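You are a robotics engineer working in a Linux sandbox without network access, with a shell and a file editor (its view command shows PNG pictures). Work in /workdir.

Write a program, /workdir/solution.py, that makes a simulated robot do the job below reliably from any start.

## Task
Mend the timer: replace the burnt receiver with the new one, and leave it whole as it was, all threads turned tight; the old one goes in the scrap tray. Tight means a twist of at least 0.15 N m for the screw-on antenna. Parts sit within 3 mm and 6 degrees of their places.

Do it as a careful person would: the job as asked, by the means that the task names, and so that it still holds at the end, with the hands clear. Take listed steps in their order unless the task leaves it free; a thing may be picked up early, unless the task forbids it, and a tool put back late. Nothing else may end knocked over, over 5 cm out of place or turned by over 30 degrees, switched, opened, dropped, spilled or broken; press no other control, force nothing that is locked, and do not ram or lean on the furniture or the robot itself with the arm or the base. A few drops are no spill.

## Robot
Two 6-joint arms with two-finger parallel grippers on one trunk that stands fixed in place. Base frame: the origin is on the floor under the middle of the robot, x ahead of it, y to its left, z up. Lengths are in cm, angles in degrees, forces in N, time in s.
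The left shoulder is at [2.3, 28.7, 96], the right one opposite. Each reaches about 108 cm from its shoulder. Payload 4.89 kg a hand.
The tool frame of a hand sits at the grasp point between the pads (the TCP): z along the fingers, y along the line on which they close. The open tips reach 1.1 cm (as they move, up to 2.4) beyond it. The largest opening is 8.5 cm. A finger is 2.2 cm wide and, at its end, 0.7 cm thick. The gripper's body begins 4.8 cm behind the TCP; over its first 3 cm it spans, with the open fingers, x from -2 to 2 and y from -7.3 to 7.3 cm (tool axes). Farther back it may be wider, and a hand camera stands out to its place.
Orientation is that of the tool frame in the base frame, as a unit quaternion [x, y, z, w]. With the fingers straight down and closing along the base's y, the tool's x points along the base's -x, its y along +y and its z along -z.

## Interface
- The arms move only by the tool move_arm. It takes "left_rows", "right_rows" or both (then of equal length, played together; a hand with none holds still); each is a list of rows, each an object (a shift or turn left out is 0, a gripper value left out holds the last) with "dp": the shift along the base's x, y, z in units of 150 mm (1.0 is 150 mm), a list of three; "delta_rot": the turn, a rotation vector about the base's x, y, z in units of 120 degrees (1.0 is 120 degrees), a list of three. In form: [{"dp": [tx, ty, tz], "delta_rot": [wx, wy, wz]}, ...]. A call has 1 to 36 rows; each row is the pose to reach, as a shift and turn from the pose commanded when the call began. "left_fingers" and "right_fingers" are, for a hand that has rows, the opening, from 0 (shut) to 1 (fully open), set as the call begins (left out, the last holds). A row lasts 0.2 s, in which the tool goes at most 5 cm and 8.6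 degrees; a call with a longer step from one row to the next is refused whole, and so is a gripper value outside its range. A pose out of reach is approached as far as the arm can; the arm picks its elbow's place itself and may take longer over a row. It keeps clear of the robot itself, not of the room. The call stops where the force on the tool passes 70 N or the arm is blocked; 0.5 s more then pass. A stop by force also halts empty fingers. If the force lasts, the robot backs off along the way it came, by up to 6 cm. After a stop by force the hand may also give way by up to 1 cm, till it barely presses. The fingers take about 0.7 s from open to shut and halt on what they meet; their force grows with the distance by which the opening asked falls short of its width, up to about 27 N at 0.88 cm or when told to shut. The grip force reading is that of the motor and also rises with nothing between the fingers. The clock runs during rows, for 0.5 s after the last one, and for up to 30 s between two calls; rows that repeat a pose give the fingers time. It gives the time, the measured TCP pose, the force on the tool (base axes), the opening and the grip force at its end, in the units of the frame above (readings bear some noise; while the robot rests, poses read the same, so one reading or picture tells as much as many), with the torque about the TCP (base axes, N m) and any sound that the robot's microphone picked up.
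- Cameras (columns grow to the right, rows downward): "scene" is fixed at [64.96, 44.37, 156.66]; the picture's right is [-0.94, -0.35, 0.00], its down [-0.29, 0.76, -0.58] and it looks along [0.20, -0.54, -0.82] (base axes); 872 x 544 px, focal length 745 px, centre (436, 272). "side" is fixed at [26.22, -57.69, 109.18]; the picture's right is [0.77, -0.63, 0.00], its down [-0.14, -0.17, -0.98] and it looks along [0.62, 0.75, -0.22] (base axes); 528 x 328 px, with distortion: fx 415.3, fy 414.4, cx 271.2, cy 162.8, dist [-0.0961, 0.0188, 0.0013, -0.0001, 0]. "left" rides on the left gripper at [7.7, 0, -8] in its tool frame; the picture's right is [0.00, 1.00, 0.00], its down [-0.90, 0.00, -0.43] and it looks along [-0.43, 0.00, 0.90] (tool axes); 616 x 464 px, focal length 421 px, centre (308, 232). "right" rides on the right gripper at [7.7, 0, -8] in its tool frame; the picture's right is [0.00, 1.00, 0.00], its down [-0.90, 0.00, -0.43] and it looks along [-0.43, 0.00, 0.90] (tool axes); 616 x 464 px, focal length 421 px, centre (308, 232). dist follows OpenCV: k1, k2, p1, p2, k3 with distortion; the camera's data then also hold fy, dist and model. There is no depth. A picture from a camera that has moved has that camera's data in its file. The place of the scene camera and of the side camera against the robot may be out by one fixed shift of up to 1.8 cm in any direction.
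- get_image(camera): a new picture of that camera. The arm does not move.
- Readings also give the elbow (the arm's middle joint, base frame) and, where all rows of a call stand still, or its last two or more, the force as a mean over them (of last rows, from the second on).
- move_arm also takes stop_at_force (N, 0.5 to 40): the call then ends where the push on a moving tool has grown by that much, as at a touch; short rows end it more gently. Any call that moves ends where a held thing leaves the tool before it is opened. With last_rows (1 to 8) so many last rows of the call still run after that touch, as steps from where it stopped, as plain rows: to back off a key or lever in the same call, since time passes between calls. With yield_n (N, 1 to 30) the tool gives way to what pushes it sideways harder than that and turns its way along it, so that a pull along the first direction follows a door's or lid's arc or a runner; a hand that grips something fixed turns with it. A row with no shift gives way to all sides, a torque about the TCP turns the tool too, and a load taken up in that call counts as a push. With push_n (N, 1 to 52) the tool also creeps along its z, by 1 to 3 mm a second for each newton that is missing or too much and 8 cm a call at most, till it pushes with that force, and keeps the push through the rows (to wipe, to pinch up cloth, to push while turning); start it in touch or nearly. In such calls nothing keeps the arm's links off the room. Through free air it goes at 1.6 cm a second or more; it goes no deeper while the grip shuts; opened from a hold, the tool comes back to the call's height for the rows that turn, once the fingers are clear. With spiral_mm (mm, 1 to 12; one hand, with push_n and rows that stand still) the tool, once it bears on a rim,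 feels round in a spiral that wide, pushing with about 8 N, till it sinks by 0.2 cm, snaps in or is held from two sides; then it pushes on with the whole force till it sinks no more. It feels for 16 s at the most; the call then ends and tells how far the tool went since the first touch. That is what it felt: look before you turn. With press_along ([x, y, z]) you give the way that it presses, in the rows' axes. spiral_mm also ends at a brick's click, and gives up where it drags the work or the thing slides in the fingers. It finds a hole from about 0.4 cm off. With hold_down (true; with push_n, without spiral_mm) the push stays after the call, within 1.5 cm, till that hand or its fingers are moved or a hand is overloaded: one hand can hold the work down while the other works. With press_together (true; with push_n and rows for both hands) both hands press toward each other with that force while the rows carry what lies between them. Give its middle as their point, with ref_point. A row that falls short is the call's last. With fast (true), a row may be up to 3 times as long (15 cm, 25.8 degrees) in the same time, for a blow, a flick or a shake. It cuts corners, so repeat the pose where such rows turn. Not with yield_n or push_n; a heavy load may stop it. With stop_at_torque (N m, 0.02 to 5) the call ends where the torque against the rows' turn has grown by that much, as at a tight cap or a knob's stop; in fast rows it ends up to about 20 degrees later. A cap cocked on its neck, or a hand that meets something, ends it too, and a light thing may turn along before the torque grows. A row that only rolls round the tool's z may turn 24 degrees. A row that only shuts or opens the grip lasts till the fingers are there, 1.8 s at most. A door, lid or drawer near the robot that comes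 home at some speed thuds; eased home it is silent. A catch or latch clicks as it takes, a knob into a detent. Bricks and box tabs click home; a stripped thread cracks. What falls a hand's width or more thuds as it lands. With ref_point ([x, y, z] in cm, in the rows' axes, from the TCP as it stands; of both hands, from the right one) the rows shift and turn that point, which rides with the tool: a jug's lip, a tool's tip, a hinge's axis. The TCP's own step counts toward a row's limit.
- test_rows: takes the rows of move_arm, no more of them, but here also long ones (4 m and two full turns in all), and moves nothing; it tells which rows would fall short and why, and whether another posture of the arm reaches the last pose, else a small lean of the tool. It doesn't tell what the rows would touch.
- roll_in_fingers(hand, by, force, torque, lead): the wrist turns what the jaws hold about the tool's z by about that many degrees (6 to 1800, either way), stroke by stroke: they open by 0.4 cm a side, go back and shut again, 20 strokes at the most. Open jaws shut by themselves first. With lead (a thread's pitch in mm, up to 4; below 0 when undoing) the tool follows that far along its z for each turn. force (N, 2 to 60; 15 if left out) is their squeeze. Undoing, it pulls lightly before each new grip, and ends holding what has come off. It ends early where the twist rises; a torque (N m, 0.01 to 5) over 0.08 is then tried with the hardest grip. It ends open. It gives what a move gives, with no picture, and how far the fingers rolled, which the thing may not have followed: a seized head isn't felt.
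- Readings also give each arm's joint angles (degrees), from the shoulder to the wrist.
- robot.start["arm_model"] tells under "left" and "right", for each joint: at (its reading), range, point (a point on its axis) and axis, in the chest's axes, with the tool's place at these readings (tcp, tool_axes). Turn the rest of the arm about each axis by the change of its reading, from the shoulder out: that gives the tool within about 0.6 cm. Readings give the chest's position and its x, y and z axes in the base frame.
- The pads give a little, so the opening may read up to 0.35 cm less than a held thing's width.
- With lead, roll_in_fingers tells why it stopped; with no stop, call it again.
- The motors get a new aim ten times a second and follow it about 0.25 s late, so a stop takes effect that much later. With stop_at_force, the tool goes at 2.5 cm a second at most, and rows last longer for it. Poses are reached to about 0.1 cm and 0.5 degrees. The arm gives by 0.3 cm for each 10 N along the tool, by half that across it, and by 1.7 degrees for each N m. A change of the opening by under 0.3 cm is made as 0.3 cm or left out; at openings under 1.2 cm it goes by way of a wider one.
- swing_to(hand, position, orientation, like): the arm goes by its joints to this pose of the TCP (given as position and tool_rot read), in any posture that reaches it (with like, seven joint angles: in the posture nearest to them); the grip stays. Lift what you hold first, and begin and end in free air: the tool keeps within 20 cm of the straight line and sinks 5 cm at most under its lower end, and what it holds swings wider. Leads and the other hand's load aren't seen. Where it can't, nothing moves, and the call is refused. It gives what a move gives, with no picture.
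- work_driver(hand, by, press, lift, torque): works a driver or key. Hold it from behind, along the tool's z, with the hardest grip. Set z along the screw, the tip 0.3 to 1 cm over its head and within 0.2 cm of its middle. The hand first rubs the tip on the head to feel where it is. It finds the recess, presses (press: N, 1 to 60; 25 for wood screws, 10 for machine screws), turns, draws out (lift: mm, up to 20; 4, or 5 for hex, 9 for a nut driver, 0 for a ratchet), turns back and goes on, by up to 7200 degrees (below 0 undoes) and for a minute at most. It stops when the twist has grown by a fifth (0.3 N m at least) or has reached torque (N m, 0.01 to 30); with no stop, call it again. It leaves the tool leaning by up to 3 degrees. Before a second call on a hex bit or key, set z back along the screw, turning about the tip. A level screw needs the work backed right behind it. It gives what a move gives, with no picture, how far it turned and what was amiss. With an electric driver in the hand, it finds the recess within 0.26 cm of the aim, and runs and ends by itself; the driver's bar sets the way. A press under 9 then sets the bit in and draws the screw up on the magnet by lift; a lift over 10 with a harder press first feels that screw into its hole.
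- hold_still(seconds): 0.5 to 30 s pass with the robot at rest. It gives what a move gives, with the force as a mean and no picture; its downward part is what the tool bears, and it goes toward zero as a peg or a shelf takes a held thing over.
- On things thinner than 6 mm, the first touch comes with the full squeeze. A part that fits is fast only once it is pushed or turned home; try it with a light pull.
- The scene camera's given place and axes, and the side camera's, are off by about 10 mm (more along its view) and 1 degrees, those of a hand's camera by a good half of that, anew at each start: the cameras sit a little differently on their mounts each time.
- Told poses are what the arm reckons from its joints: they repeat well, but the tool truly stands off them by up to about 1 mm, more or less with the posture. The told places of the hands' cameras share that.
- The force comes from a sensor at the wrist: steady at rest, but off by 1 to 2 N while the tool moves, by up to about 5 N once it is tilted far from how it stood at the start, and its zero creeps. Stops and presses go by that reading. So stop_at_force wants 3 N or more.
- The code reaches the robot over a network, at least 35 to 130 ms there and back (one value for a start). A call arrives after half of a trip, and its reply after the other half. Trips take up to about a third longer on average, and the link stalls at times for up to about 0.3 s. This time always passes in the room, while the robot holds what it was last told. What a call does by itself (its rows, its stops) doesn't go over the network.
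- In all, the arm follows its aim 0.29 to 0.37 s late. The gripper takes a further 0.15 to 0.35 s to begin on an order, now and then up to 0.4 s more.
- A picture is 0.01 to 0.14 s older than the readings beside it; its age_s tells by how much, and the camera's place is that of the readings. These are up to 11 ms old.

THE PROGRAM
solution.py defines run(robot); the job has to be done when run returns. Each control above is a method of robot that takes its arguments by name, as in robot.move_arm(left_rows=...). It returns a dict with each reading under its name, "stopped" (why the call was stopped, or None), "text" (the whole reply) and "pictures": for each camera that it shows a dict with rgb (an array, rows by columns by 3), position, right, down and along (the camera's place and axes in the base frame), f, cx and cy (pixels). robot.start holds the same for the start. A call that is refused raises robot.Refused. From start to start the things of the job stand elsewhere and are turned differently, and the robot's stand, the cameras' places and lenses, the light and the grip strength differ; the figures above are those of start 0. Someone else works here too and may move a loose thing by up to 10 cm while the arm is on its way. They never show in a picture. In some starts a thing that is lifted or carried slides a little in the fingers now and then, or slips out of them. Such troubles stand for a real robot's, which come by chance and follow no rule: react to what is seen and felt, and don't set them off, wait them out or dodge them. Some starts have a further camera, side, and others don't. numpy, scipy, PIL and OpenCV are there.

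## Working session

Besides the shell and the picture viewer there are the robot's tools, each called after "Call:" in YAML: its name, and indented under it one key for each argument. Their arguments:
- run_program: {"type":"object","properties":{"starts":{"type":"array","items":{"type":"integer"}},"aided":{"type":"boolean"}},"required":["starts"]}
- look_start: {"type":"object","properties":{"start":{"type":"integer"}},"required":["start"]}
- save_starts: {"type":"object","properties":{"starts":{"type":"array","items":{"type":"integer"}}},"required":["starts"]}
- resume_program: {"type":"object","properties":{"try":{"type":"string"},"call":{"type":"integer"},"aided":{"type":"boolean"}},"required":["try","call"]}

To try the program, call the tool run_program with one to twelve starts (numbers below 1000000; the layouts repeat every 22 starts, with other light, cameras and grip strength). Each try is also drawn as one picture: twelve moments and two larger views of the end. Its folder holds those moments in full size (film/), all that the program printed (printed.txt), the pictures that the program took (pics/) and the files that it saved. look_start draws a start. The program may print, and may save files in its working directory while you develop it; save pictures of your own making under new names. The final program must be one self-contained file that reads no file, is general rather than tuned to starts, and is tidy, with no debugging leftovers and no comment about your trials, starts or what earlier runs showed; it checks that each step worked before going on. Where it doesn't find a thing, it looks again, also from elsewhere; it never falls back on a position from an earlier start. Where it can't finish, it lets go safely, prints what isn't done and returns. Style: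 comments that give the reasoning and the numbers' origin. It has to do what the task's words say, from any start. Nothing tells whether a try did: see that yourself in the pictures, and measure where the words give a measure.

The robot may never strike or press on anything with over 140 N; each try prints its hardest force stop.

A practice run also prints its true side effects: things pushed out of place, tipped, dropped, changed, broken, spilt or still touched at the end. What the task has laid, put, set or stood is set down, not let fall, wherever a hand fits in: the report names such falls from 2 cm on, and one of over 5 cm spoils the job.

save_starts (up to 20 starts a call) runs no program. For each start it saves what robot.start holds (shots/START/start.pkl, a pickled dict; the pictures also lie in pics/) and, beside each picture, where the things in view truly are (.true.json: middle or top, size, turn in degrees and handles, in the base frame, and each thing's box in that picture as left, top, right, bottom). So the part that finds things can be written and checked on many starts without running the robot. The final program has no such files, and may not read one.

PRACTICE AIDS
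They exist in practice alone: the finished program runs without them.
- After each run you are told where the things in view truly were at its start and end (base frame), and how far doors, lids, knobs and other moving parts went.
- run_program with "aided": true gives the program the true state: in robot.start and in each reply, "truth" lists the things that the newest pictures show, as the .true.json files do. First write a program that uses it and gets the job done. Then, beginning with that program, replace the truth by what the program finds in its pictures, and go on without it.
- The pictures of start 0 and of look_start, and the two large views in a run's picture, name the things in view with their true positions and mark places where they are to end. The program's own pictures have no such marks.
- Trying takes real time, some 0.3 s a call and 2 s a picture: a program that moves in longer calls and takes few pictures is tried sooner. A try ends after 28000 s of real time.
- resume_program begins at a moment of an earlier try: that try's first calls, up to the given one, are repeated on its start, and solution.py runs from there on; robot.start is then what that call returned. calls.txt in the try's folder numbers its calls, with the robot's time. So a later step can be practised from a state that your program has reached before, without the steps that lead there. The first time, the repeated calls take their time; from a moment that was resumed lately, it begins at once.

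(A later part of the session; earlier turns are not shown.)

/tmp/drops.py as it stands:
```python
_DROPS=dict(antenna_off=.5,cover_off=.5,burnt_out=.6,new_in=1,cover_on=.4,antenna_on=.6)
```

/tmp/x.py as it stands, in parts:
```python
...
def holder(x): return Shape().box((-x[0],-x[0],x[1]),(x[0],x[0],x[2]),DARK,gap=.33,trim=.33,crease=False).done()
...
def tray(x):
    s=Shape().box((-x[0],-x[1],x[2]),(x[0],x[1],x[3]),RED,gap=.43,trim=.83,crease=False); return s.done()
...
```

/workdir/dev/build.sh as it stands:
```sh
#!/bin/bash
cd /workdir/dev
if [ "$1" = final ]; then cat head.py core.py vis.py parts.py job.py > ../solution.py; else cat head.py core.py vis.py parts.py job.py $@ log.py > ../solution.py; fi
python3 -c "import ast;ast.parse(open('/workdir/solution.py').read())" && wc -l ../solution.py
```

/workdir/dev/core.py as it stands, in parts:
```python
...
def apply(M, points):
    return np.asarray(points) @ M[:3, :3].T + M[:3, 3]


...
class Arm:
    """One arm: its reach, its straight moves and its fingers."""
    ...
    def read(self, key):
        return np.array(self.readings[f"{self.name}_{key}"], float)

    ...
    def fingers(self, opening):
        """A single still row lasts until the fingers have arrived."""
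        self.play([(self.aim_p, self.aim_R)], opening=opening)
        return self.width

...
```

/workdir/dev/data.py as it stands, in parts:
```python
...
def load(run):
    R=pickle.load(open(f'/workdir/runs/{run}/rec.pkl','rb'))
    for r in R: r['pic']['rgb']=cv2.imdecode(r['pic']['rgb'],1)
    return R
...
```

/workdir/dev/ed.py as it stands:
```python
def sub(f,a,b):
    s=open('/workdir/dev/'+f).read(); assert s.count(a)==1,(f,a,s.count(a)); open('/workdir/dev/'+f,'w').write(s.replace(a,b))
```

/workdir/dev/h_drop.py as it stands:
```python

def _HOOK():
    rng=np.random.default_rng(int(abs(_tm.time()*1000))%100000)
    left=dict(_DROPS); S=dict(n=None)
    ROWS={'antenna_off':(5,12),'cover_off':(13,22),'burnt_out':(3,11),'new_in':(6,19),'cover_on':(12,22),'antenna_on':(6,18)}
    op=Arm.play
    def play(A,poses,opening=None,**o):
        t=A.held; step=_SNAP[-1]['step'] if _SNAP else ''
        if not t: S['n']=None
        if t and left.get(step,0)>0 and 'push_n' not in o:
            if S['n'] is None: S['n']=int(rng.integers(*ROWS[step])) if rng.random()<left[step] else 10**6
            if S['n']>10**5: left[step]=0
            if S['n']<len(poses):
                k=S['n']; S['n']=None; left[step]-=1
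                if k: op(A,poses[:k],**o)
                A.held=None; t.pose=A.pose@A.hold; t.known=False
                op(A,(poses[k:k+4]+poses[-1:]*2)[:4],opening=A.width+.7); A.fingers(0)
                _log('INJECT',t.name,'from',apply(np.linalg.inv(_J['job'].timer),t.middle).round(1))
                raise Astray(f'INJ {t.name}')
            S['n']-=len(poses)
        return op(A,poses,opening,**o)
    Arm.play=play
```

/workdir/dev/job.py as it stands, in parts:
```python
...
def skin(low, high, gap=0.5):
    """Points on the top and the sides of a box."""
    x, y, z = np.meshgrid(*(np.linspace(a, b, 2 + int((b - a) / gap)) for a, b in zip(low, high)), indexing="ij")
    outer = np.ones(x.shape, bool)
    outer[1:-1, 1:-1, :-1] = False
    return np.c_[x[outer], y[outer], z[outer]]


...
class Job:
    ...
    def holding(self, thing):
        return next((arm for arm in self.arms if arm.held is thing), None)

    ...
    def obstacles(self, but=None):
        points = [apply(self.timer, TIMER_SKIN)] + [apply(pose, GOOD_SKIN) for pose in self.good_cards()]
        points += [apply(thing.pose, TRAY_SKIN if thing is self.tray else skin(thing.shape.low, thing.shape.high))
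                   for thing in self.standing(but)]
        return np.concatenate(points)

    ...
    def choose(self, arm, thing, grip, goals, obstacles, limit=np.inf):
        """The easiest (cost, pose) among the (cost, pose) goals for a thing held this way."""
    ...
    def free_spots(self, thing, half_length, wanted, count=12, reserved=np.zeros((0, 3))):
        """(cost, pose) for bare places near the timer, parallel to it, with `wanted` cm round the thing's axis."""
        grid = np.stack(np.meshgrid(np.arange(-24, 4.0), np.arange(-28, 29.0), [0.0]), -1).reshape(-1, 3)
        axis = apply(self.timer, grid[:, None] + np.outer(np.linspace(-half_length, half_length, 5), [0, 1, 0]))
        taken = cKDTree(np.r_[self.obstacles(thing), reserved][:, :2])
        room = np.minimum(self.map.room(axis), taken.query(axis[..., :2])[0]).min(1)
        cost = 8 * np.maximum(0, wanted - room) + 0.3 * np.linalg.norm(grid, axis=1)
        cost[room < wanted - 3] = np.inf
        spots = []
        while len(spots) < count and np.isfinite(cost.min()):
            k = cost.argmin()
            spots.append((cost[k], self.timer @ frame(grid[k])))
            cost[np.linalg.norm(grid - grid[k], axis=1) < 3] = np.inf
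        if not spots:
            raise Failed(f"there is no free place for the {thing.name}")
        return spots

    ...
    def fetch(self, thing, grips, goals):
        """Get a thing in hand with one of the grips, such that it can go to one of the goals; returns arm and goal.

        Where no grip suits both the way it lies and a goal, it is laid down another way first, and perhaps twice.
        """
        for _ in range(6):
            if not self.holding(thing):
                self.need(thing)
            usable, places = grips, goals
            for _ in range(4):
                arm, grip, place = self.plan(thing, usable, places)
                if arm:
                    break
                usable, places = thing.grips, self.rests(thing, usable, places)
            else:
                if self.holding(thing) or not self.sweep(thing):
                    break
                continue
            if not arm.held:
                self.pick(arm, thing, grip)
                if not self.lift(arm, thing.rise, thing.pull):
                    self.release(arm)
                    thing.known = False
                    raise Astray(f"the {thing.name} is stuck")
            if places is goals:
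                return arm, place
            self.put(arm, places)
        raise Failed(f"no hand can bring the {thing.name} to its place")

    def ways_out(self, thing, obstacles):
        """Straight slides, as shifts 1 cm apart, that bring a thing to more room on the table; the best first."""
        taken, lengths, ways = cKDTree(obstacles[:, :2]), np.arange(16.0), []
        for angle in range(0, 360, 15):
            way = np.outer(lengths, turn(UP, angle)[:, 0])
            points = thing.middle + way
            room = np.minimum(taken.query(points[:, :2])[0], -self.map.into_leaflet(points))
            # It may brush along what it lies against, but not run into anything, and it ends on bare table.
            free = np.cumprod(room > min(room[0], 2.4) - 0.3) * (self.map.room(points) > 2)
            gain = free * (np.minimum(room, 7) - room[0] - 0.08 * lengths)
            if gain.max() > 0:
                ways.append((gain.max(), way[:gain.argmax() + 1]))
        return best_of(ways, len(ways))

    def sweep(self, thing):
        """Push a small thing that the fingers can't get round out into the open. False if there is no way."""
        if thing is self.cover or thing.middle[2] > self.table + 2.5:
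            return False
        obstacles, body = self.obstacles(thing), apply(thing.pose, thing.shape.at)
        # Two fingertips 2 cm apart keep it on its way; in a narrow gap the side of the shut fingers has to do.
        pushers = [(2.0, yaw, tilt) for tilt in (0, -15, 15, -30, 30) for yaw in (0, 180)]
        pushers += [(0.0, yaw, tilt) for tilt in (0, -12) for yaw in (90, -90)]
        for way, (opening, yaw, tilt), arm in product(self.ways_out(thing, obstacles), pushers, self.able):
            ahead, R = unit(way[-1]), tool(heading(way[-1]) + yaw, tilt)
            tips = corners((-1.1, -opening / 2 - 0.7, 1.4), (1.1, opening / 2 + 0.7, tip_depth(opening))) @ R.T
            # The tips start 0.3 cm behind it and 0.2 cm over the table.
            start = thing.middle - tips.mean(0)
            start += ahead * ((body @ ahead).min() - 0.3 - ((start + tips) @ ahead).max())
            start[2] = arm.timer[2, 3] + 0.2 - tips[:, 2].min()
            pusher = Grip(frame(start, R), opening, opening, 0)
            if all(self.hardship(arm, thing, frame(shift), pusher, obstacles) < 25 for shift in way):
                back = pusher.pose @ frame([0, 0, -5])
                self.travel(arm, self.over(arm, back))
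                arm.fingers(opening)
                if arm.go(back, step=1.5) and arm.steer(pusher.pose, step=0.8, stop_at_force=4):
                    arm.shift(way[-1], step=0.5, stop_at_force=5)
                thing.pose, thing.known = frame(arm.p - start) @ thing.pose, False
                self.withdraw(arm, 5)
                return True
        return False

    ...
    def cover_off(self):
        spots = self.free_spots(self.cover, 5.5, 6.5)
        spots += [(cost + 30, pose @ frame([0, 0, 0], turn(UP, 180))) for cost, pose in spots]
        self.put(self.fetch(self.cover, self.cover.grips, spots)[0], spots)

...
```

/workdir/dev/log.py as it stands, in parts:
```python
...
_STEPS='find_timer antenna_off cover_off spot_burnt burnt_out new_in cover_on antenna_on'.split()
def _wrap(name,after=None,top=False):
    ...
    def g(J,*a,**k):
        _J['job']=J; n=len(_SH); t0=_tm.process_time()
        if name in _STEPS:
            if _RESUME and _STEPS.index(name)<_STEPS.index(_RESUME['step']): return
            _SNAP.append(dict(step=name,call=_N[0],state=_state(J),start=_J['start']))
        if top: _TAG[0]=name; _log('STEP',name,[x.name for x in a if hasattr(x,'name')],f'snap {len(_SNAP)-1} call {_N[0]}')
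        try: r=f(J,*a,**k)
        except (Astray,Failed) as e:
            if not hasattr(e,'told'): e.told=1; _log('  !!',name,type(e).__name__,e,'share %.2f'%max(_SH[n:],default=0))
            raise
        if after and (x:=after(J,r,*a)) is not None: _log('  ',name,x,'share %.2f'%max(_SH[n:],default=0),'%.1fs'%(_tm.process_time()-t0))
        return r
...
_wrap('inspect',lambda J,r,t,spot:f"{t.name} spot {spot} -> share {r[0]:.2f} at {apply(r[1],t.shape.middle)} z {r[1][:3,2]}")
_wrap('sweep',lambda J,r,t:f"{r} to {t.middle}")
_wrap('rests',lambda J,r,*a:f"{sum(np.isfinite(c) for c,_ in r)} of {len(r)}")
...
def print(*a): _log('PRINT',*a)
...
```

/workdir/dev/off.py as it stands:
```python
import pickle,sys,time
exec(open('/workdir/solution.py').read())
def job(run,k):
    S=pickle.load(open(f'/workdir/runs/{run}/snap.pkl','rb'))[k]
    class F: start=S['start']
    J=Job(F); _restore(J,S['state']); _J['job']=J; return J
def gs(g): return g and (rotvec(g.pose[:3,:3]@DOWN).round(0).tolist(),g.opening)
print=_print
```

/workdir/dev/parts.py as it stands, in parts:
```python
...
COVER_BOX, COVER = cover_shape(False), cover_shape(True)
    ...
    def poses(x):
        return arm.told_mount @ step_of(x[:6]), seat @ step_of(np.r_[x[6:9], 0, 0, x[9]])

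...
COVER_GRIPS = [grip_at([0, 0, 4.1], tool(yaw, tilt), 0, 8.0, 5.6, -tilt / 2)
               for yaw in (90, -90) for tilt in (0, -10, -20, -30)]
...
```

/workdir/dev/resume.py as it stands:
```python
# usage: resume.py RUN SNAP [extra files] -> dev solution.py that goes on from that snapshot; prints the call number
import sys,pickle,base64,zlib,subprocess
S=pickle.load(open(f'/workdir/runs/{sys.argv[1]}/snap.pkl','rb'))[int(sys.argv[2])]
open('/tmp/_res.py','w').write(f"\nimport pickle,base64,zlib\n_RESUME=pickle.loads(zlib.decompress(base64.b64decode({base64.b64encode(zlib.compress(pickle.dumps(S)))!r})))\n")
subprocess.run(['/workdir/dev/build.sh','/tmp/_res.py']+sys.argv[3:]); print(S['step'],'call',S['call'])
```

```bash
cd /workdir/dev && python3 - <<'E'
from ed import sub
sub('job.py','''        cost = 8 * np.maximum(0, wanted - room) + 0.3 * np.linalg.norm(grid, axis=1)
''','''        # Another 3 cm leave the hand a way to anything that falls in between.
        cost = 7 * np.maximum(0, wanted - room) + np.maximum(0, wanted + 3 - room) + 0.3 * np.linalg.norm(grid, axis=1)
''')
sub('job.py','''                if self.holding(thing) or not self.sweep(thing):
                    break
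''','''                if self.holding(thing) or not self.make_room(thing):
                    break
''')
sub('job.py','''    def ways_out(self, thing, obstacles):''','''    def make_room(self, thing):
        """For a fallen thing that the hand can't get at: move the parked cover away, or else the thing itself."""
        cover = self.cover
        x, y, _ = apply(np.linalg.inv(cover.pose), thing.middle)
        if thing in (self.card, self.burnt) and np.hypot(x, max(abs(y) - 5.5, 0)) < 7.5:
            self.cover_off()
            return True
        return thing is not cover and thing.middle[2] < self.table + 2.5 and self.sweep(thing)

    def ways_out(self, thing, obstacles):''')
sub('job.py','''        if thing is self.cover or thing.middle[2] > self.table + 2.5:
            return False
        obstacles, body''','''        obstacles, body''')
sub('log.py',"_wrap('sweep'","_wrap('put',lambda J,r,*a:'done')\n_wrap('sweep'")
E
./build.sh; cat > /tmp/g.py <<'E'
exec(open('/workdir/dev/off.py').read())
import glob,os
for d in sorted(glob.glob('/workdir/runs/01[68]_*')):
    run=os.path.basename(d)
    try: J=job(run,1)
    except Exception as e: continue
    cover=J.cover; places,ob=J.free_spots(cover,5.5,6.5),J.obstacles(cover)
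    c,best=min((J.choose(a,cover,g,places,ob) for a in J.able for g in COVER_GRIPS),key=lambda o:o[0])
    sp=J.free_spots(J.antenna,0,6,reserved=apply(best,skin(COVER.low,COVER.high)))
    T=np.linalg.inv(J.timer); print(run,J.timer[:2,3].round(),'cover',(T@best)[:2,3],'%.1f'%c,'ant',(T@sp[0][1])[:2,3],'%.1f'%sp[0][0],'tray',apply(T,J.tray.middle)[:2].round(),'holder',apply(T,J.holder.middle)[:2].round())
E
python3 /tmp/g.py; python3 resume.py 018_start21 7
```

```text
1770 ../solution.py
016_start0 [82. -0.] cover [-11.   0.] 6.7 ant [ 3. 18.] 7.1 tray [ -1. -19.] holder [-8. 18.]
016_start1 [77. -0.] cover [-11.   2.] 6.8 ant [ -9. -16.] 6.0 tray [  6. -14.] holder [-3. 16.]
016_start10 [82. -0.] cover [-11.   0.] 6.9 ant [ 1. 20.] 6.0 tray [ -0. -15.] holder [-12.  20.]
016_start11 [88. -5.] cover [-12.  -9.] 15.4 ant [-4. 19.] 5.8 tray [ -2. -18.] holder [-10.   6.]
016_start12 [77. 10.] cover [-11.  -4.] 7.0 ant [ 2. 20.] 6.0 tray [  1. -16.] holder [-9. 12.]
016_start2 [88. -5.] cover [-11.  -2.] 7.3 ant [-12. -16.] 8.9 tray [ -1. -19.] holder [-8. 14.]
016_start4 [88.  5.] cover [-11.   0.] 7.0 ant [ 2. 20.] 6.0 tray [ -0. -19.] holder [-12.  20.]
016_start5 [77.  0.] cover [-11.  -4.] 6.8 ant [ 0. 20.] 6.0 tray [ -1. -19.] holder [-13.  13.]
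016_start6 [83.  5.] cover [-11.   0.] 6.7 ant [ 1. 20.] 6.0 tray [ -0. -19.] holder [-13.  19.]
016_start7 [83.  5.] cover [-11. -11.] 8.3 ant [  1. -20.] 6.0 tray [-10.   7.] holder [ 7. 19.]
016_start8 [87. -0.] cover [-11.   2.] 7.0 ant [-7. 19.] 6.1 tray [ -1. -18.] holder [ 6. 15.]
016_start9 [78.  5.] cover [-11.  -1.] 6.8 ant [-0. 18.] 7.1 tray [ -1. -19.] holder [-11.  16.]
018_start13 [88. -5.] cover [-11.   0.] 7.0 ant [-12. -14.] 8.4 tray [ -1. -19.] holder [-6. 17.]
018_start16 [77. 10.] cover [-12.  -4.] 9.8 ant [-1. 22.] 7.4 tray [ -1. -18.] holder [-8. 11.]
018_start17 [83.  5.] cover [-11.  -1.] 7.1 ant [-9. 16.] 5.5 tray [ -1. -19.] holder [10. 21.]
018_start18 [88.  0.] cover [-10. -18.] 9.6 ant [  2. -20.] 6.0 tray [-10.   2.] holder [-6. 20.]
018_start19 [83. 10.] cover [-11.  -0.] 6.9 ant [-10.  16.] 6.6 tray [ -1. -18.] holder [ 1. 21.]
018_start20 [78. 15.] cover [-11.   0.] 6.9 ant [-8. 17.] 5.6 tray [ -1. -19.] holder [ 4. 21.]
018_start21 [88.  5.] cover [-11.  -5.] 7.4 ant [-3. 22.] 7.1 tray [ -0. -19.] holder [-10.  11.]
018_start36 [ 69. -48.] cover [ -6. -20.] 21.3 ant [ 0. 23.] 8.6 tray [-10.  -3.] holder [-8. 14.]
1773 ../solution.py
new_in call 153
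```

Call:
resume_program:
  try: "018_start21"
  call: 153
  aided: true

```text
start 21: the program ran to its end; ended at 333 s after 10 calls; force stops 0; side effects: none; picture: runs/022_start21/film.png
truly, at the start (base frame, cm): timer cover middle [87.5, 5.0, 78.0], turned -90.0 degrees; receiver middle [77.6, 16.1, 76.7], turned -85.0 degrees; screw-on antenna middle [87.5, 5.0, 82.6], turned -90.0 degrees; scrap tray top [87.0, -14.0, 74.4], turned -90.0 degrees; knurled nut middle [77.0, 47.7, 74.6], turned -90.0 degrees; card holder middle [77.6, 16.1, 74.7], turned -85.0 degrees; knurled nut middle [77.0, 53.3, 74.6], turned -90.0 degrees; contact board middle [85.5, 50.5, 74.8], turned -96.0 degrees; cell spacer middle [96.0, 50.5, 74.6], turned -86.0 degrees; lap timer leaflet middle [103.5, 11.8, 87.3], turned -91.0 degrees
truly, at the end (base frame, cm): timer cover middle [76.5, 0.0, 76.6], turned -90.0 degrees; receiver middle [87.5, 10.8, 78.1], turned -90.0 degrees; receiver middle [87.5, 7.6, 78.1], turned -90.0 degrees; receiver middle [82.9, 5.2, 75.0], turned -174.0 degrees; receiver middle [87.5, -0.8, 78.1], turned -90.0 degrees; screw-on antenna middle [87.6, 22.0, 76.0], turned 17.0 degrees; burnt receiver middle [86.3, -15.3, 74.8], turned -153.0 degrees; scrap tray top [87.0, -14.0, 74.4], turned -90.0 degrees; card holder middle [77.6, 16.1, 74.7], turned -85.0 degrees
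['new_in Failed no hand can bring the new receiver to its place share 0.63'] ['Stopped, since no hand can bring the new receiver to i']
```

```bash
cd /workdir/runs && grep -v '^    [lr] \|pic \|measure_\|track' 022_start21/log.txt | cut -c1-180 | head -50
```

```text
STEP new_in [] snap 0 call 154
STEP find ['new receiver'] snap 0 call 154
   inspect new receiver spot [83.29  8.26 75.47] -> share 0.63 at [82.91  5.23 75.1 ] z [-0.51 -0.84 -0.18] share 0.63 19.7s
   find new receiver at [82.91  5.23 75.1 ] yaw -33.1 tilt 100.1 ERR [0.01 0.03 0.1 ] dyaw -39.1 truetilt 100 share 0.63 19.8s
   rests 70 of 96 share 0.00 1.0s
   rests 96 of 96 share 0.00 1.8s
   rests 96 of 96 share 0.00 2.0s
   rests 96 of 96 share 0.00 2.1s
   rests 70 of 96 share 0.00 1.1s
   rests 96 of 96 share 0.00 2.0s
   rests 96 of 96 share 0.00 2.6s
   rests 96 of 96 share 0.00 3.1s
   rests 70 of 96 share 0.00 1.3s
   rests 96 of 96 share 0.00 2.0s
   rests 96 of 96 share 0.00 2.2s
   rests 96 of 96 share 0.00 2.9s
   rests 70 of 96 share 0.00 1.5s
   rests 96 of 96 share 0.00 2.7s
   rests 96 of 96 share 0.00 3.0s
   rests 96 of 96 share 0.00 3.2s
   rests 70 of 96 share 0.00 1.6s
   rests 96 of 96 share 0.00 2.9s
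   rests 96 of 96 share 0.00 3.3s
   rests 96 of 96 share 0.00 3.0s
   rests 70 of 96 share 0.00 1.6s
   rests 96 of 96 share 0.00 2.7s
   rests 96 of 96 share 0.00 3.4s
   rests 96 of 96 share 0.00 3.7s
  !! new_in Failed no hand can bring the new receiver to its place share 0.63
PRINT Stopped, since no hand can bring the new receiver to its place. Not done: plugging in the new receiver, putting the cover back, screwing the antenna tight.
STEP leave [] snap 0 call 162
```

```bash
cd /workdir/dev && python3 - <<'E'
from ed import sub
sub('job.py','''        # Another 3 cm leave the hand a way to anything that falls in between.
        cost = 7 * np.maximum(0, wanted - room) + np.maximum(0, wanted + 3 - room) + 0.3 * np.linalg.norm(grid, axis=1)
''','''        cost = 8 * np.maximum(0, wanted - room) + 0.3 * np.linalg.norm(grid, axis=1)
''')
sub('log.py',"if _RESUME and _STEPS.index(name)<","if _RESUME and not _SNAP and _STEPS.index(name)<")
E
python3 resume.py 018_start21 7
```

```text
1772 ../solution.py
new_in call 153
```

Call:
resume_program:
  try: "018_start21"
  call: 153
  aided: true

```text
start 21: the program ran to its end; ended at 657 s after 170 calls; force stops 0; side effects: none; picture: runs/023_start21/film.png
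truly, at the start (base frame, cm): timer cover middle [87.5, 5.0, 78.0], turned -90.0 degrees; receiver middle [77.6, 16.1, 76.7], turned -85.0 degrees; screw-on antenna middle [87.5, 5.0, 82.6], turned -90.0 degrees; scrap tray top [87.0, -14.0, 74.4], turned -90.0 degrees; knurled nut middle [77.0, 47.7, 74.6], turned -90.0 degrees; card holder middle [77.6, 16.1, 74.7], turned -85.0 degrees; knurled nut middle [77.0, 53.3, 74.6], turned -90.0 degrees; contact board middle [85.5, 50.5, 74.8], turned -96.0 degrees; cell spacer middle [96.0, 50.5, 74.6], turned -86.0 degrees; lap timer leaflet middle [103.5, 11.8, 87.3], turned -91.0 degrees
truly, at the end (base frame, cm): timer cover middle [87.5, 5.0, 78.0], turned -90.0 degrees; receiver middle [87.5, 10.8, 78.1], turned -90.0 degrees; receiver middle [87.5, 7.6, 78.1], turned -90.0 degrees; receiver middle [87.5, 2.4, 78.1], turned 90.0 degrees; receiver middle [87.5, -0.8, 78.1], turned -90.0 degrees; screw-on antenna middle [87.5, 5.0, 82.6], turned -10.0 degrees; burnt receiver middle [86.3, -15.3, 74.8], turned -153.0 degrees; scrap tray top [87.0, -14.0, 74.4], turned -90.0 degrees; card holder middle [77.6, 16.1, 74.7], turned -85.0 degrees
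[] ['The timer is mended.']
```

```bash
cd /workdir/runs && grep -v '^    [lr] \|pic \|measure_\|track\|rests' 023_start21/log.txt | cut -c1-180 | head -50
```

```text
STEP new_in [] snap 0 call 154
STEP find ['new receiver'] snap 0 call 154
   inspect new receiver spot [83.29  8.26 75.47] -> share 0.63 at [82.91  5.23 75.1 ] z [-0.51 -0.84 -0.17] share 0.63 24.3s
   find new receiver at [82.91  5.23 75.1 ] yaw -33.0 tilt 100.1 ERR [0.01 0.03 0.1 ] dyaw -39.0 truetilt 100 share 0.63 24.4s
STEP cover_off [] snap 1 call 162
   take left hold [ 0.03 -0.    1.47] grip [  0.   0. -90.] 8.0 share 0.00 0.0s
   put done share 1.00 0.1s
   sweep True to [82.88  2.51 75.19] share 0.00 0.7s
STEP find ['new receiver'] snap 1 call 180
   inspect new receiver spot [82.09  4.48 75.47] -> share 0.69 at [82.13  3.66 74.44] z [-0.57 -0.82  0.02] share 0.69 15.2s
   find new receiver at [82.13  3.66 74.44] yaw -35.1 tilt 89.1 ERR [0.03 0.06 0.04] dyaw -0.1 truetilt 90 share 0.69 15.2s
   take left hold [-1.12  0.    2.4 ] grip [-69.  69.  69.] 4.0 share 0.00 0.0s
   put done share 0.86 0.2s
   take left hold [-0.34 -0.    3.45] grip [-35.  35.  85.] 4.0 share 0.00 0.0s
   new_in RESULT new receiver at [87.54  2.46 78.26] yaw 0.0 tilt 2.4 ERR [0.04 0.06 0.16] dyaw 0.0 truetilt 2 share 1.00 63.6s
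STEP cover_on [] snap 2 call 229
   take left hold [-0.29 -0.    1.46] grip [-8.  8. 90.] 8.0 share 0.00 0.0s
   cover_on RESULT cover at [87.59  4.96 78.1 ] yaw 0.2 tilt 0.1 ERR [0.09 0.06 0.1 ] dyaw 0.2 truetilt 0 share 1.00 0.5s
STEP antenna_on [] snap 3 call 246
   take left hold [-0.07 -0.    0.64] grip [0. 0. 0.] 4.6 share 0.00 0.0s
   antenna_on RESULT antenna at [87.5   4.97 82.77] yaw -0.1 tilt 0.2 ERR [ 0.   -0.03  0.17] dyaw 9.9 truetilt 0 share 0.85 0.9s
PRINT The timer is mended.
STEP leave [] snap 3 call 322
```

```bash
cd /workdir/dev && python3 - <<'E'
from ed import sub
sub('h_drop.py',"'burnt_out':(3,11)","'burnt_out':(5,11)")
sub('h_drop.py',"op(A,(poses[k:k+4]+poses[-1:]*2)[:4],opening=A.width+.7); A.fingers(0)","op(A,(poses[k:k+4]+poses[-1:]*2)[:4],opening=A.width+.7)")
sub('h_drop.py',"    Arm.play=play\n","    Arm.play=play\n    if globals().get('_END'):\n        def end(J): raise SystemExit\n        setattr(Job,_END,end)\n")
import json,glob
out=[]
for s in range(22):
    T=[t for f in glob.glob(f'/workdir/shots/{s}/pics/*.true.json') for t in (lambda j: j if isinstance(j,list) else j.get('things',j))(json.load(open(f)))]
    g=lambda n: next((t.get('yaw',t.get('turn')) for t in T if t['name']==n),None)
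    out.append((s,g('timer cover'),g('receiver')))
print(out)
E
echo "_DROPS=dict(burnt_out=1,new_in=1); _END='cover_on'" > /tmp/drops.py; ./build.sh /tmp/drops.py h_drop.py
```

```text
[(0, -90.0, -75.0), (1, -90.0, -80.0), (2, -90.0, -95.0), (3, -90.0, -94.0), (4, -90.0, -78.0), (5, -90.0, -60.0), (6, -90.0, -111.0), (7, -90.0, -53.0), (8, -90.0, -115.0), (9, -90.0, -106.0), (10, -90.0, -110.0), (11, -90.0, -101.0), (12, -90.0, -80.0), (13, -90.0, -74.0), (14, -135.0, -129.0), (15, -90.0, -96.0), (16, -90.0, -89.0), (17, -90.0, -99.0), (18, -90.0, -56.0), (19, -90.0, -82.0), (20, -90.0, -92.0), (21, -90.0, -85.0)]
1795 ../solution.py
```

Call:
run_program:
  starts: [23,24,26,27,28,30,31,32,33,34]
  aided: true

```text
start 23: the program ran to its end; ended at 553 s after 237 calls; force stops 0; side effects: none; picture: runs/024_start23/film.png
truly, at the start (base frame, cm): timer cover middle [77.5, 0.0, 78.0], turned -90.0 degrees; receiver middle [74.6, 16.3, 76.7], turned -80.0 degrees; screw-on antenna middle [77.5, 0.0, 82.6], turned -90.0 degrees; scrap tray top [83.1, -14.0, 74.4], turned 170.0 degrees; card holder middle [74.6, 16.3, 74.7], turned -80.0 degrees; knurled nut middle [67.0, 42.7, 74.6], turned -90.0 degrees; scrap tray middle [83.1, -14.0, 75.2], turned 170.0 degrees
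truly, at the end (base frame, cm): timer cover middle [66.5, 0.1, 76.6], turned -90.0 degrees; receiver middle [77.5, 5.8, 78.1], turned -90.0 degrees; receiver middle [77.5, 2.6, 78.1], turned -90.0 degrees; receiver middle [77.5, -2.6, 78.1], turned 91.0 degrees; receiver middle [77.5, -5.9, 78.1], turned -89.0 degrees; screw-on antenna middle [70.5, -14.0, 76.0], turned 22.0 degrees; burnt receiver middle [83.2, -14.2, 75.9], turned 51.0 degrees; scrap tray top [83.1, -13.9, 74.4], turned 171.0 degrees; card holder middle [74.6, 16.3, 74.7], turned -80.0 degrees; scrap tray middle [83.1, -13.9, 75.2], turned 171.0 degrees; lap timer leaflet middle [104.0, 5.0, 87.3], turned -86.0 degrees; knurled nut middle [67.0, 42.7, 74.6], turned -90.0 degrees; knurled nut middle [67.0, 48.3, 74.6], turned -90.0 degrees; contact board middle [75.5, 45.5, 74.8], turned -96.0 degrees; cell spacer middle [86.0, 45.5, 74.6], turned -86.0 degrees
['burnt_out Astray INJ burnt receiver share 1.00', 'new_in Astray INJ new receiver share 0.95'] ['Again, since INJ new receiver.']

start 24: the program ran to its end; ended at 538 s after 249 calls; force stops 0; side effects: none; picture: runs/024_start24/film.png
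truly, at the start (base frame, cm): timer cover middle [87.5, -5.0, 78.0], turned -90.0 degrees; receiver middle [79.9, 8.9, 76.7], turned -95.0 degrees; screw-on antenna middle [87.5, -5.0, 82.6], turned -90.0 degrees; scrap tray top [87.0, -24.0, 74.4], turned -90.0 degrees
truly, at the end (base frame, cm): timer cover middle [76.5, -6.9, 76.6], turned -90.0 degrees; receiver middle [87.5, 0.8, 78.1], turned -90.0 degrees; receiver middle [87.5, -2.4, 78.1], turned -90.0 degrees; receiver middle [87.5, -7.6, 78.1], turned 90.0 degrees; receiver middle [87.5, -10.8, 78.1], turned -90.0 degrees; screw-on antenna middle [75.6, -21.0, 76.0], turned -13.0 degrees; burnt receiver middle [87.3, -23.9, 74.8], turned -180.0 degrees; scrap tray top [87.0, -24.0, 74.4], turned -90.0 degrees; card holder middle [79.9, 8.9, 74.7], turned -95.0 degrees; lap timer leaflet middle [107.9, 1.4, 87.3], turned -79.0 degrees; scrap tray middle [87.0, -24.0, 75.2], turned -90.0 degrees; knurled nut middle [77.0, 37.7, 74.6], turned -90.0 degrees; knurled nut middle [77.0, 43.3, 74.6], turned -90.0 degrees
['burnt_out Astray INJ burnt receiver share 0.88', 'new_in Astray INJ new receiver share 0.96', 'new_in Astray the new receiver is not home share 0.91', 'track Astray the new receiver is not where it was share 0.00'] ['Again, since the new receiver is not where it was.']

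start 26: the program ran to its end; ended at 773 s after 334 calls; force stops 0; side effects: none; picture: runs/024_start26/film.png
truly, at the start (base frame, cm): timer cover middle [87.5, 5.0, 78.0], turned -90.0 degrees; receiver middle [76.0, 24.9, 76.7], turned -78.0 degrees; screw-on antenna middle [87.5, 5.0, 82.6], turned -90.0 degrees; scrap tray top [87.0, -14.0, 74.4], turned -90.0 degrees; card holder middle [76.0, 24.9, 74.7], turned -78.0 degrees; knurled nut middle [77.0, 47.7, 74.6], turned -90.0 degrees
truly, at the end (base frame, cm): timer cover middle [76.5, 5.0, 76.6], turned -90.0 degrees; receiver middle [87.5, 10.8, 78.1], turned -90.0 degrees; receiver middle [87.5, 7.6, 78.1], turned -90.0 degrees; receiver middle [82.4, -2.9, 74.4], turned 73.0 degrees; receiver middle [87.5, -0.8, 78.1], turned -90.0 degrees; screw-on antenna middle [87.6, 22.0, 76.0], turned 14.0 degrees; burnt receiver middle [88.1, -16.2, 74.8], turned -26.0 degrees; scrap tray top [87.0, -14.0, 74.4], turned -90.0 degrees; card holder middle [76.0, 24.9, 74.7], turned -78.0 degrees; knurled nut middle [77.0, 47.7, 74.6], turned -90.0 degrees; knurled nut middle [77.0, 53.3, 74.6], turned -90.0 degrees
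['burnt_out Astray INJ burnt receiver share 0.92', 'burnt_out Astray the burnt receiver slipped out share 1.00', 'new_in Astray INJ new receiver share 0.96', 'track Astray the new receiver is not where it was share 0.00', 'new_in Astray the fingers did not get round the new receiver share 0.68', 'track Astray the new receiver is not where it was share 0.00', 'new_in Astray the fingers did not get round the new receiver share 0.67', 'track Astray the new receiver is not where it was share 0.00'] ['Stopped, since the new receiver is not where it was. N']

start 27: the program ran to its end; ended at 417 s after 208 calls; force stops 0; side effects: none; picture: runs/024_start27/film.png
truly, at the start (base frame, cm): timer cover middle [77.5, 0.0, 78.0], turned -90.0 degrees; receiver middle [64.7, 12.8, 76.7], turned -60.0 degrees; screw-on antenna middle [77.5, 0.0, 82.6], turned -90.0 degrees; scrap tray top [77.0, -19.0, 74.4], turned -90.0 degrees; card holder middle [64.7, 12.8, 74.7], turned -60.0 degrees; knurled nut middle [67.0, 42.7, 74.6], turned -90.0 degrees; scrap tray middle [77.0, -19.0, 75.2], turned -90.0 degrees; lap timer leaflet middle [97.9, 13.1, 87.3], turned -101.0 degrees; contact board middle [75.5, 45.5, 74.8], turned -96.0 degrees; knurled nut middle [67.0, 48.3, 74.6], turned -90.0 degrees; cell spacer middle [86.0, 45.5, 74.6], turned -86.0 degrees
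truly, at the end (base frame, cm): timer cover middle [66.5, -4.0, 76.6], turned -90.0 degrees; receiver middle [77.5, 5.8, 78.1], turned -90.0 degrees; receiver middle [77.5, 2.6, 78.1], turned -90.0 degrees; receiver middle [77.5, -2.6, 78.1], turned 90.0 degrees; receiver middle [77.5, -5.8, 78.1], turned -90.0 degrees; screw-on antenna middle [74.5, 16.1, 76.0], turned 21.0 degrees; burnt receiver middle [76.9, -19.0, 74.8], turned -179.0 degrees; scrap tray top [77.0, -19.0, 74.4], turned -90.0 degrees; card holder middle [64.7, 12.8, 74.7], turned -60.0 degrees; scrap tray middle [77.0, -19.0, 75.2], turned -90.0 degrees; lap timer leaflet middle [97.9, 13.1, 87.3], turned -101.0 degrees
['burnt_out Astray INJ burnt receiver share 0.96', 'new_in Astray INJ new receiver share 0.99'] ['Again, since INJ new receiver.']

start 28: the program ran to its end; ended at 453 s after 223 calls; force stops 0; side effects: none; picture: runs/024_start28/film.png
truly, at the start (base frame, cm): timer cover middle [82.5, 5.0, 78.0], turned -90.0 degrees; receiver middle [69.9, 23.9, 76.7], turned -111.0 degrees; screw-on antenna middle [82.5, 5.0, 82.6], turned -90.0 degrees; scrap tray top [82.0, -14.0, 74.4], turned -90.0 degrees; card holder middle [69.9, 23.9, 74.7], turned -111.0 degrees; knurled nut middle [72.0, 47.7, 74.6], turned -90.0 degrees; scrap tray middle [82.0, -14.0, 75.2], turned -90.0 degrees
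truly, at the end (base frame, cm): timer cover middle [71.6, 5.0, 76.6], turned -90.0 degrees; receiver middle [82.5, 10.8, 78.1], turned -90.0 degrees; receiver middle [82.5, 7.6, 78.1], turned -91.0 degrees; receiver middle [82.5, 2.4, 78.1], turned 90.0 degrees; receiver middle [82.5, -0.8, 78.1], turned -90.0 degrees; screw-on antenna middle [79.4, 21.0, 76.0], turned 15.0 degrees; burnt receiver middle [82.1, -14.0, 74.8], turned 0.0 degrees; scrap tray top [82.0, -14.0, 74.4], turned -90.0 degrees; lap timer leaflet middle [101.4, -2.3, 87.3], turned -94.0 degrees; scrap tray middle [82.0, -14.0, 75.2], turned -90.0 degrees; card holder middle [69.9, 23.9, 74.7], turned -111.0 degrees
['burnt_out Astray INJ burnt receiver share 0.90', 'new_in Astray INJ new receiver share 0.96', 'new_in Astray the new receiver slipped out share 0.83'] ['Again, since the new receiver slipped out.']

start 30: the program ran to its end; ended at 465 s after 220 calls; force stops 0; side effects: none; picture: runs/024_start30/film.png
truly, at the start (base frame, cm): timer cover middle [87.5, 0.0, 78.0], turned -90.0 degrees; receiver middle [93.3, 15.3, 76.7], turned -115.0 degrees; screw-on antenna middle [87.5, 0.0, 82.6], turned -90.0 degrees; scrap tray top [87.0, -19.0, 74.4], turned -90.0 degrees; knurled nut middle [77.0, 42.7, 74.6], turned -90.0 degrees; card holder middle [93.3, 15.3, 74.7], turned -115.0 degrees; knurled nut middle [77.0, 48.3, 74.6], turned -90.0 degrees
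truly, at the end (base frame, cm): timer cover middle [76.5, 0.0, 76.6], turned -90.0 degrees; receiver middle [87.5, 5.8, 78.1], turned -90.0 degrees; receiver middle [87.5, 2.6, 78.1], turned -90.0 degrees; receiver middle [87.5, -2.6, 78.1], turned 90.0 degrees; receiver middle [87.5, -5.8, 78.1], turned -90.0 degrees; screw-on antenna middle [80.5, 13.9, 76.0], turned 19.0 degrees; burnt receiver middle [87.3, -19.1, 74.8], turned 180.0 degrees; scrap tray top [87.0, -19.0, 74.4], turned -90.0 degrees; card holder middle [93.3, 15.3, 74.7], turned -115.0 degrees; scrap tray middle [87.0, -19.0, 75.2], turned -90.0 degrees; lap timer leaflet middle [110.7, 4.3, 87.3], turned -89.0 degrees
['burnt_out Astray INJ burnt receiver share 0.93', 'new_in Astray INJ new receiver share 0.95', 'put Astray the new receiver slipped out share 0.00'] ['Again, since the new receiver slipped out.']

start 31: the program ran to its end; ended at 478 s after 198 calls; force stops 0; side effects: timer burnt was dropped, not set down; picture: runs/024_start31/film.png
truly, at the start (base frame, cm): timer cover middle [77.5, 5.0, 78.0], turned -90.0 degrees; receiver middle [66.1, 20.5, 76.7], turned -106.0 degrees; screw-on antenna middle [77.5, 5.0, 82.6], turned -90.0 degrees; scrap tray top [77.0, -14.0, 74.4], turned -90.0 degrees; card holder middle [66.1, 20.5, 74.7], turned -106.0 degrees; scrap tray middle [77.0, -14.0, 75.2], turned -90.0 degrees
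truly, at the end (base frame, cm): timer cover middle [66.5, 4.0, 76.6], turned -90.0 degrees; receiver middle [77.5, 10.8, 78.1], turned -90.0 degrees; receiver middle [77.5, 7.6, 78.1], turned -90.0 degrees; receiver middle [66.1, 20.5, 76.7], turned -106.0 degrees; receiver middle [77.5, -0.8, 78.1], turned -90.0 degrees; screw-on antenna middle [77.5, 22.0, 76.0], turned 20.0 degrees; burnt receiver middle [66.2, -5.4, 75.5], turned -82.0 degrees; scrap tray top [77.0, -14.0, 74.4], turned -90.0 degrees; card holder middle [66.1, 20.5, 74.7], turned -106.0 degrees; knurled nut middle [67.0, 47.7, 74.6], turned -90.0 degrees; knurled nut middle [67.0, 53.3, 74.6], turned -90.0 degrees; contact board middle [75.5, 50.5, 74.8], turned -96.0 degrees; scrap tray middle [77.0, -14.0, 75.2], turned -90.0 degrees
['burnt_out Astray INJ burnt receiver share 0.92', 'track Astray the burnt receiver is not where it was share 0.48', 'track Astray the burnt receiver is not where it was share 0.52', 'track Astray the burnt receiver is not where it was share 0.52', 'track Astray the burnt receiver is not where it was share 0.47', 'track Astray the burnt receiver is not where it was share 0.53'] ['Stopped, since the burnt receiver is not where it was.']

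start 32: the program ran to its end; ended at 360 s after 182 calls; force stops 0; side effects: timer burnt was dropped, not set down; picture: runs/024_start32/film.png
truly, at the start (base frame, cm): timer cover middle [82.5, 0.0, 78.0], turned -90.0 degrees; receiver middle [70.0, 20.0, 76.7], turned -110.0 degrees; screw-on antenna middle [82.5, 0.0, 82.6], turned -90.0 degrees; scrap tray top [82.2, -14.7, 74.4], turned 12.0 degrees; card holder middle [70.0, 20.0, 74.7], turned -110.0 degrees; scrap tray middle [82.2, -14.7, 75.2], turned 12.0 degrees; knurled nut middle [72.0, 42.7, 74.6], turned -90.0 degrees
truly, at the end (base frame, cm): timer cover middle [71.5, 0.0, 76.6], turned -90.0 degrees; receiver middle [82.5, 5.8, 78.1], turned -90.0 degrees; receiver middle [82.5, 2.6, 78.1], turned -90.0 degrees; receiver middle [82.5, -2.6, 78.1], turned 90.0 degrees; receiver middle [82.5, -5.8, 78.1], turned -90.0 degrees; screw-on antenna middle [79.6, 16.0, 76.0], turned 19.0 degrees; burnt receiver middle [84.1, -14.2, 74.8], turned 31.0 degrees; scrap tray top [82.2, -14.7, 74.4], turned 12.0 degrees; scrap tray middle [82.2, -14.7, 75.2], turned 12.0 degrees; lap timer leaflet middle [107.0, -5.8, 87.3], turned -96.0 degrees; card holder middle [70.0, 20.0, 74.7], turned -110.0 degrees; knurled nut middle [72.0, 42.7, 74.6], turned -90.0 degrees; knurled nut middle [72.0, 48.3, 74.6], turned -90.0 degrees; contact board middle [80.5, 45.5, 74.8], turned -96.0 degrees
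['burnt_out Astray INJ burnt receiver share 1.00', 'new_in Astray INJ new receiver share 0.98'] ['Again, since INJ new receiver.']

start 33: the program ran to its end; ended at 565 s after 260 calls; force stops 0; side effects: none; picture: runs/024_start33/film.png
truly, at the start (base frame, cm): timer cover middle [87.5, -5.0, 78.0], turned -90.0 degrees; receiver middle [78.0, 0.9, 76.7], turned -101.0 degrees; screw-on antenna middle [87.5, -5.0, 82.6], turned -90.0 degrees; scrap tray top [87.0, -24.0, 74.4], turned -90.0 degrees; scrap tray middle [87.0, -24.0, 75.2], turned -90.0 degrees; card holder middle [78.0, 0.9, 74.7], turned -101.0 degrees
truly, at the end (base frame, cm): timer cover middle [75.5, -14.0, 76.6], turned -90.0 degrees; receiver middle [87.5, 0.8, 78.1], turned -90.0 degrees; receiver middle [87.5, -2.4, 78.1], turned -90.0 degrees; receiver middle [87.5, -7.6, 78.1], turned -90.0 degrees; receiver middle [87.5, -10.8, 78.1], turned -90.0 degrees; screw-on antenna middle [75.5, 12.0, 76.0], turned -14.0 degrees; burnt receiver middle [87.3, -24.0, 74.8], turned 88.0 degrees; scrap tray top [87.0, -24.0, 74.4], turned -90.0 degrees; card holder middle [78.0, 0.9, 74.7], turned -101.0 degrees; scrap tray middle [87.0, -24.0, 75.2], turned -90.0 degrees; lap timer leaflet middle [115.6, 6.6, 87.3], turned -88.0 degrees; knurled nut middle [77.0, 37.7, 74.6], turned -90.0 degrees; knurled nut middle [77.0, 43.3, 74.6], turned -90.0 degrees
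['burnt_out Astray INJ burnt receiver share 0.99', 'track Astray the burnt receiver is not where it was share 0.47', 'burnt_out Astray the fingers did not shut on the burnt receiver share 0.96', 'track Astray the burnt receiver is not where it was share 0.54', 'burnt_out Astray the fingers did not shut on the burnt receiver share 0.97', 'new_in Astray INJ new receiver share 1.00'] ['Again, since INJ new receiver.']

start 34: the program ran to its end; ended at 745 s after 309 calls; force stops 0; side effects: none; picture: runs/024_start34/film.png
truly, at the start (base frame, cm): timer cover middle [77.5, 10.0, 78.0], turned -90.0 degrees; receiver middle [68.1, 22.4, 76.7], turned -80.0 degrees; screw-on antenna middle [77.5, 10.0, 82.6], turned -90.0 degrees; scrap tray top [78.8, -5.6, 74.4], turned -172.0 degrees; card holder middle [68.1, 22.4, 74.7], turned -80.0 degrees; scrap tray middle [78.8, -5.6, 75.2], turned -172.0 degrees; knurled nut middle [67.0, 52.7, 74.6], turned -90.0 degrees
truly, at the end (base frame, cm): timer cover middle [66.5, 2.0, 76.6], turned -90.0 degrees; receiver middle [77.5, 15.8, 78.1], turned -90.0 degrees; receiver middle [77.5, 12.6, 78.1], turned -90.0 degrees; receiver middle [77.5, 7.4, 78.1], turned 91.0 degrees; receiver middle [77.5, 4.2, 78.1], turned -90.0 degrees; screw-on antenna middle [77.6, 26.9, 76.0], turned 13.0 degrees; burnt receiver middle [78.8, -5.6, 74.8], turned 159.0 degrees; scrap tray top [78.8, -5.6, 74.4], turned -171.0 degrees; card holder middle [68.1, 22.4, 74.7], turned -80.0 degrees; scrap tray middle [78.8, -5.6, 75.2], turned -171.0 degrees; lap timer leaflet middle [106.0, 6.3, 87.3], turned -91.0 degrees
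['burnt_out Astray INJ burnt receiver share 0.93', 'burnt_out Astray the fingers did not get round the burnt receiver share 0.90', 'track Astray the burnt receiver is not where it was share 0.49', 'burnt_out Astray the fingers did not get round the burnt receiver share 1.00', 'new_in Astray INJ new receiver share 0.96'] ['Again, since INJ new receiver.']
```

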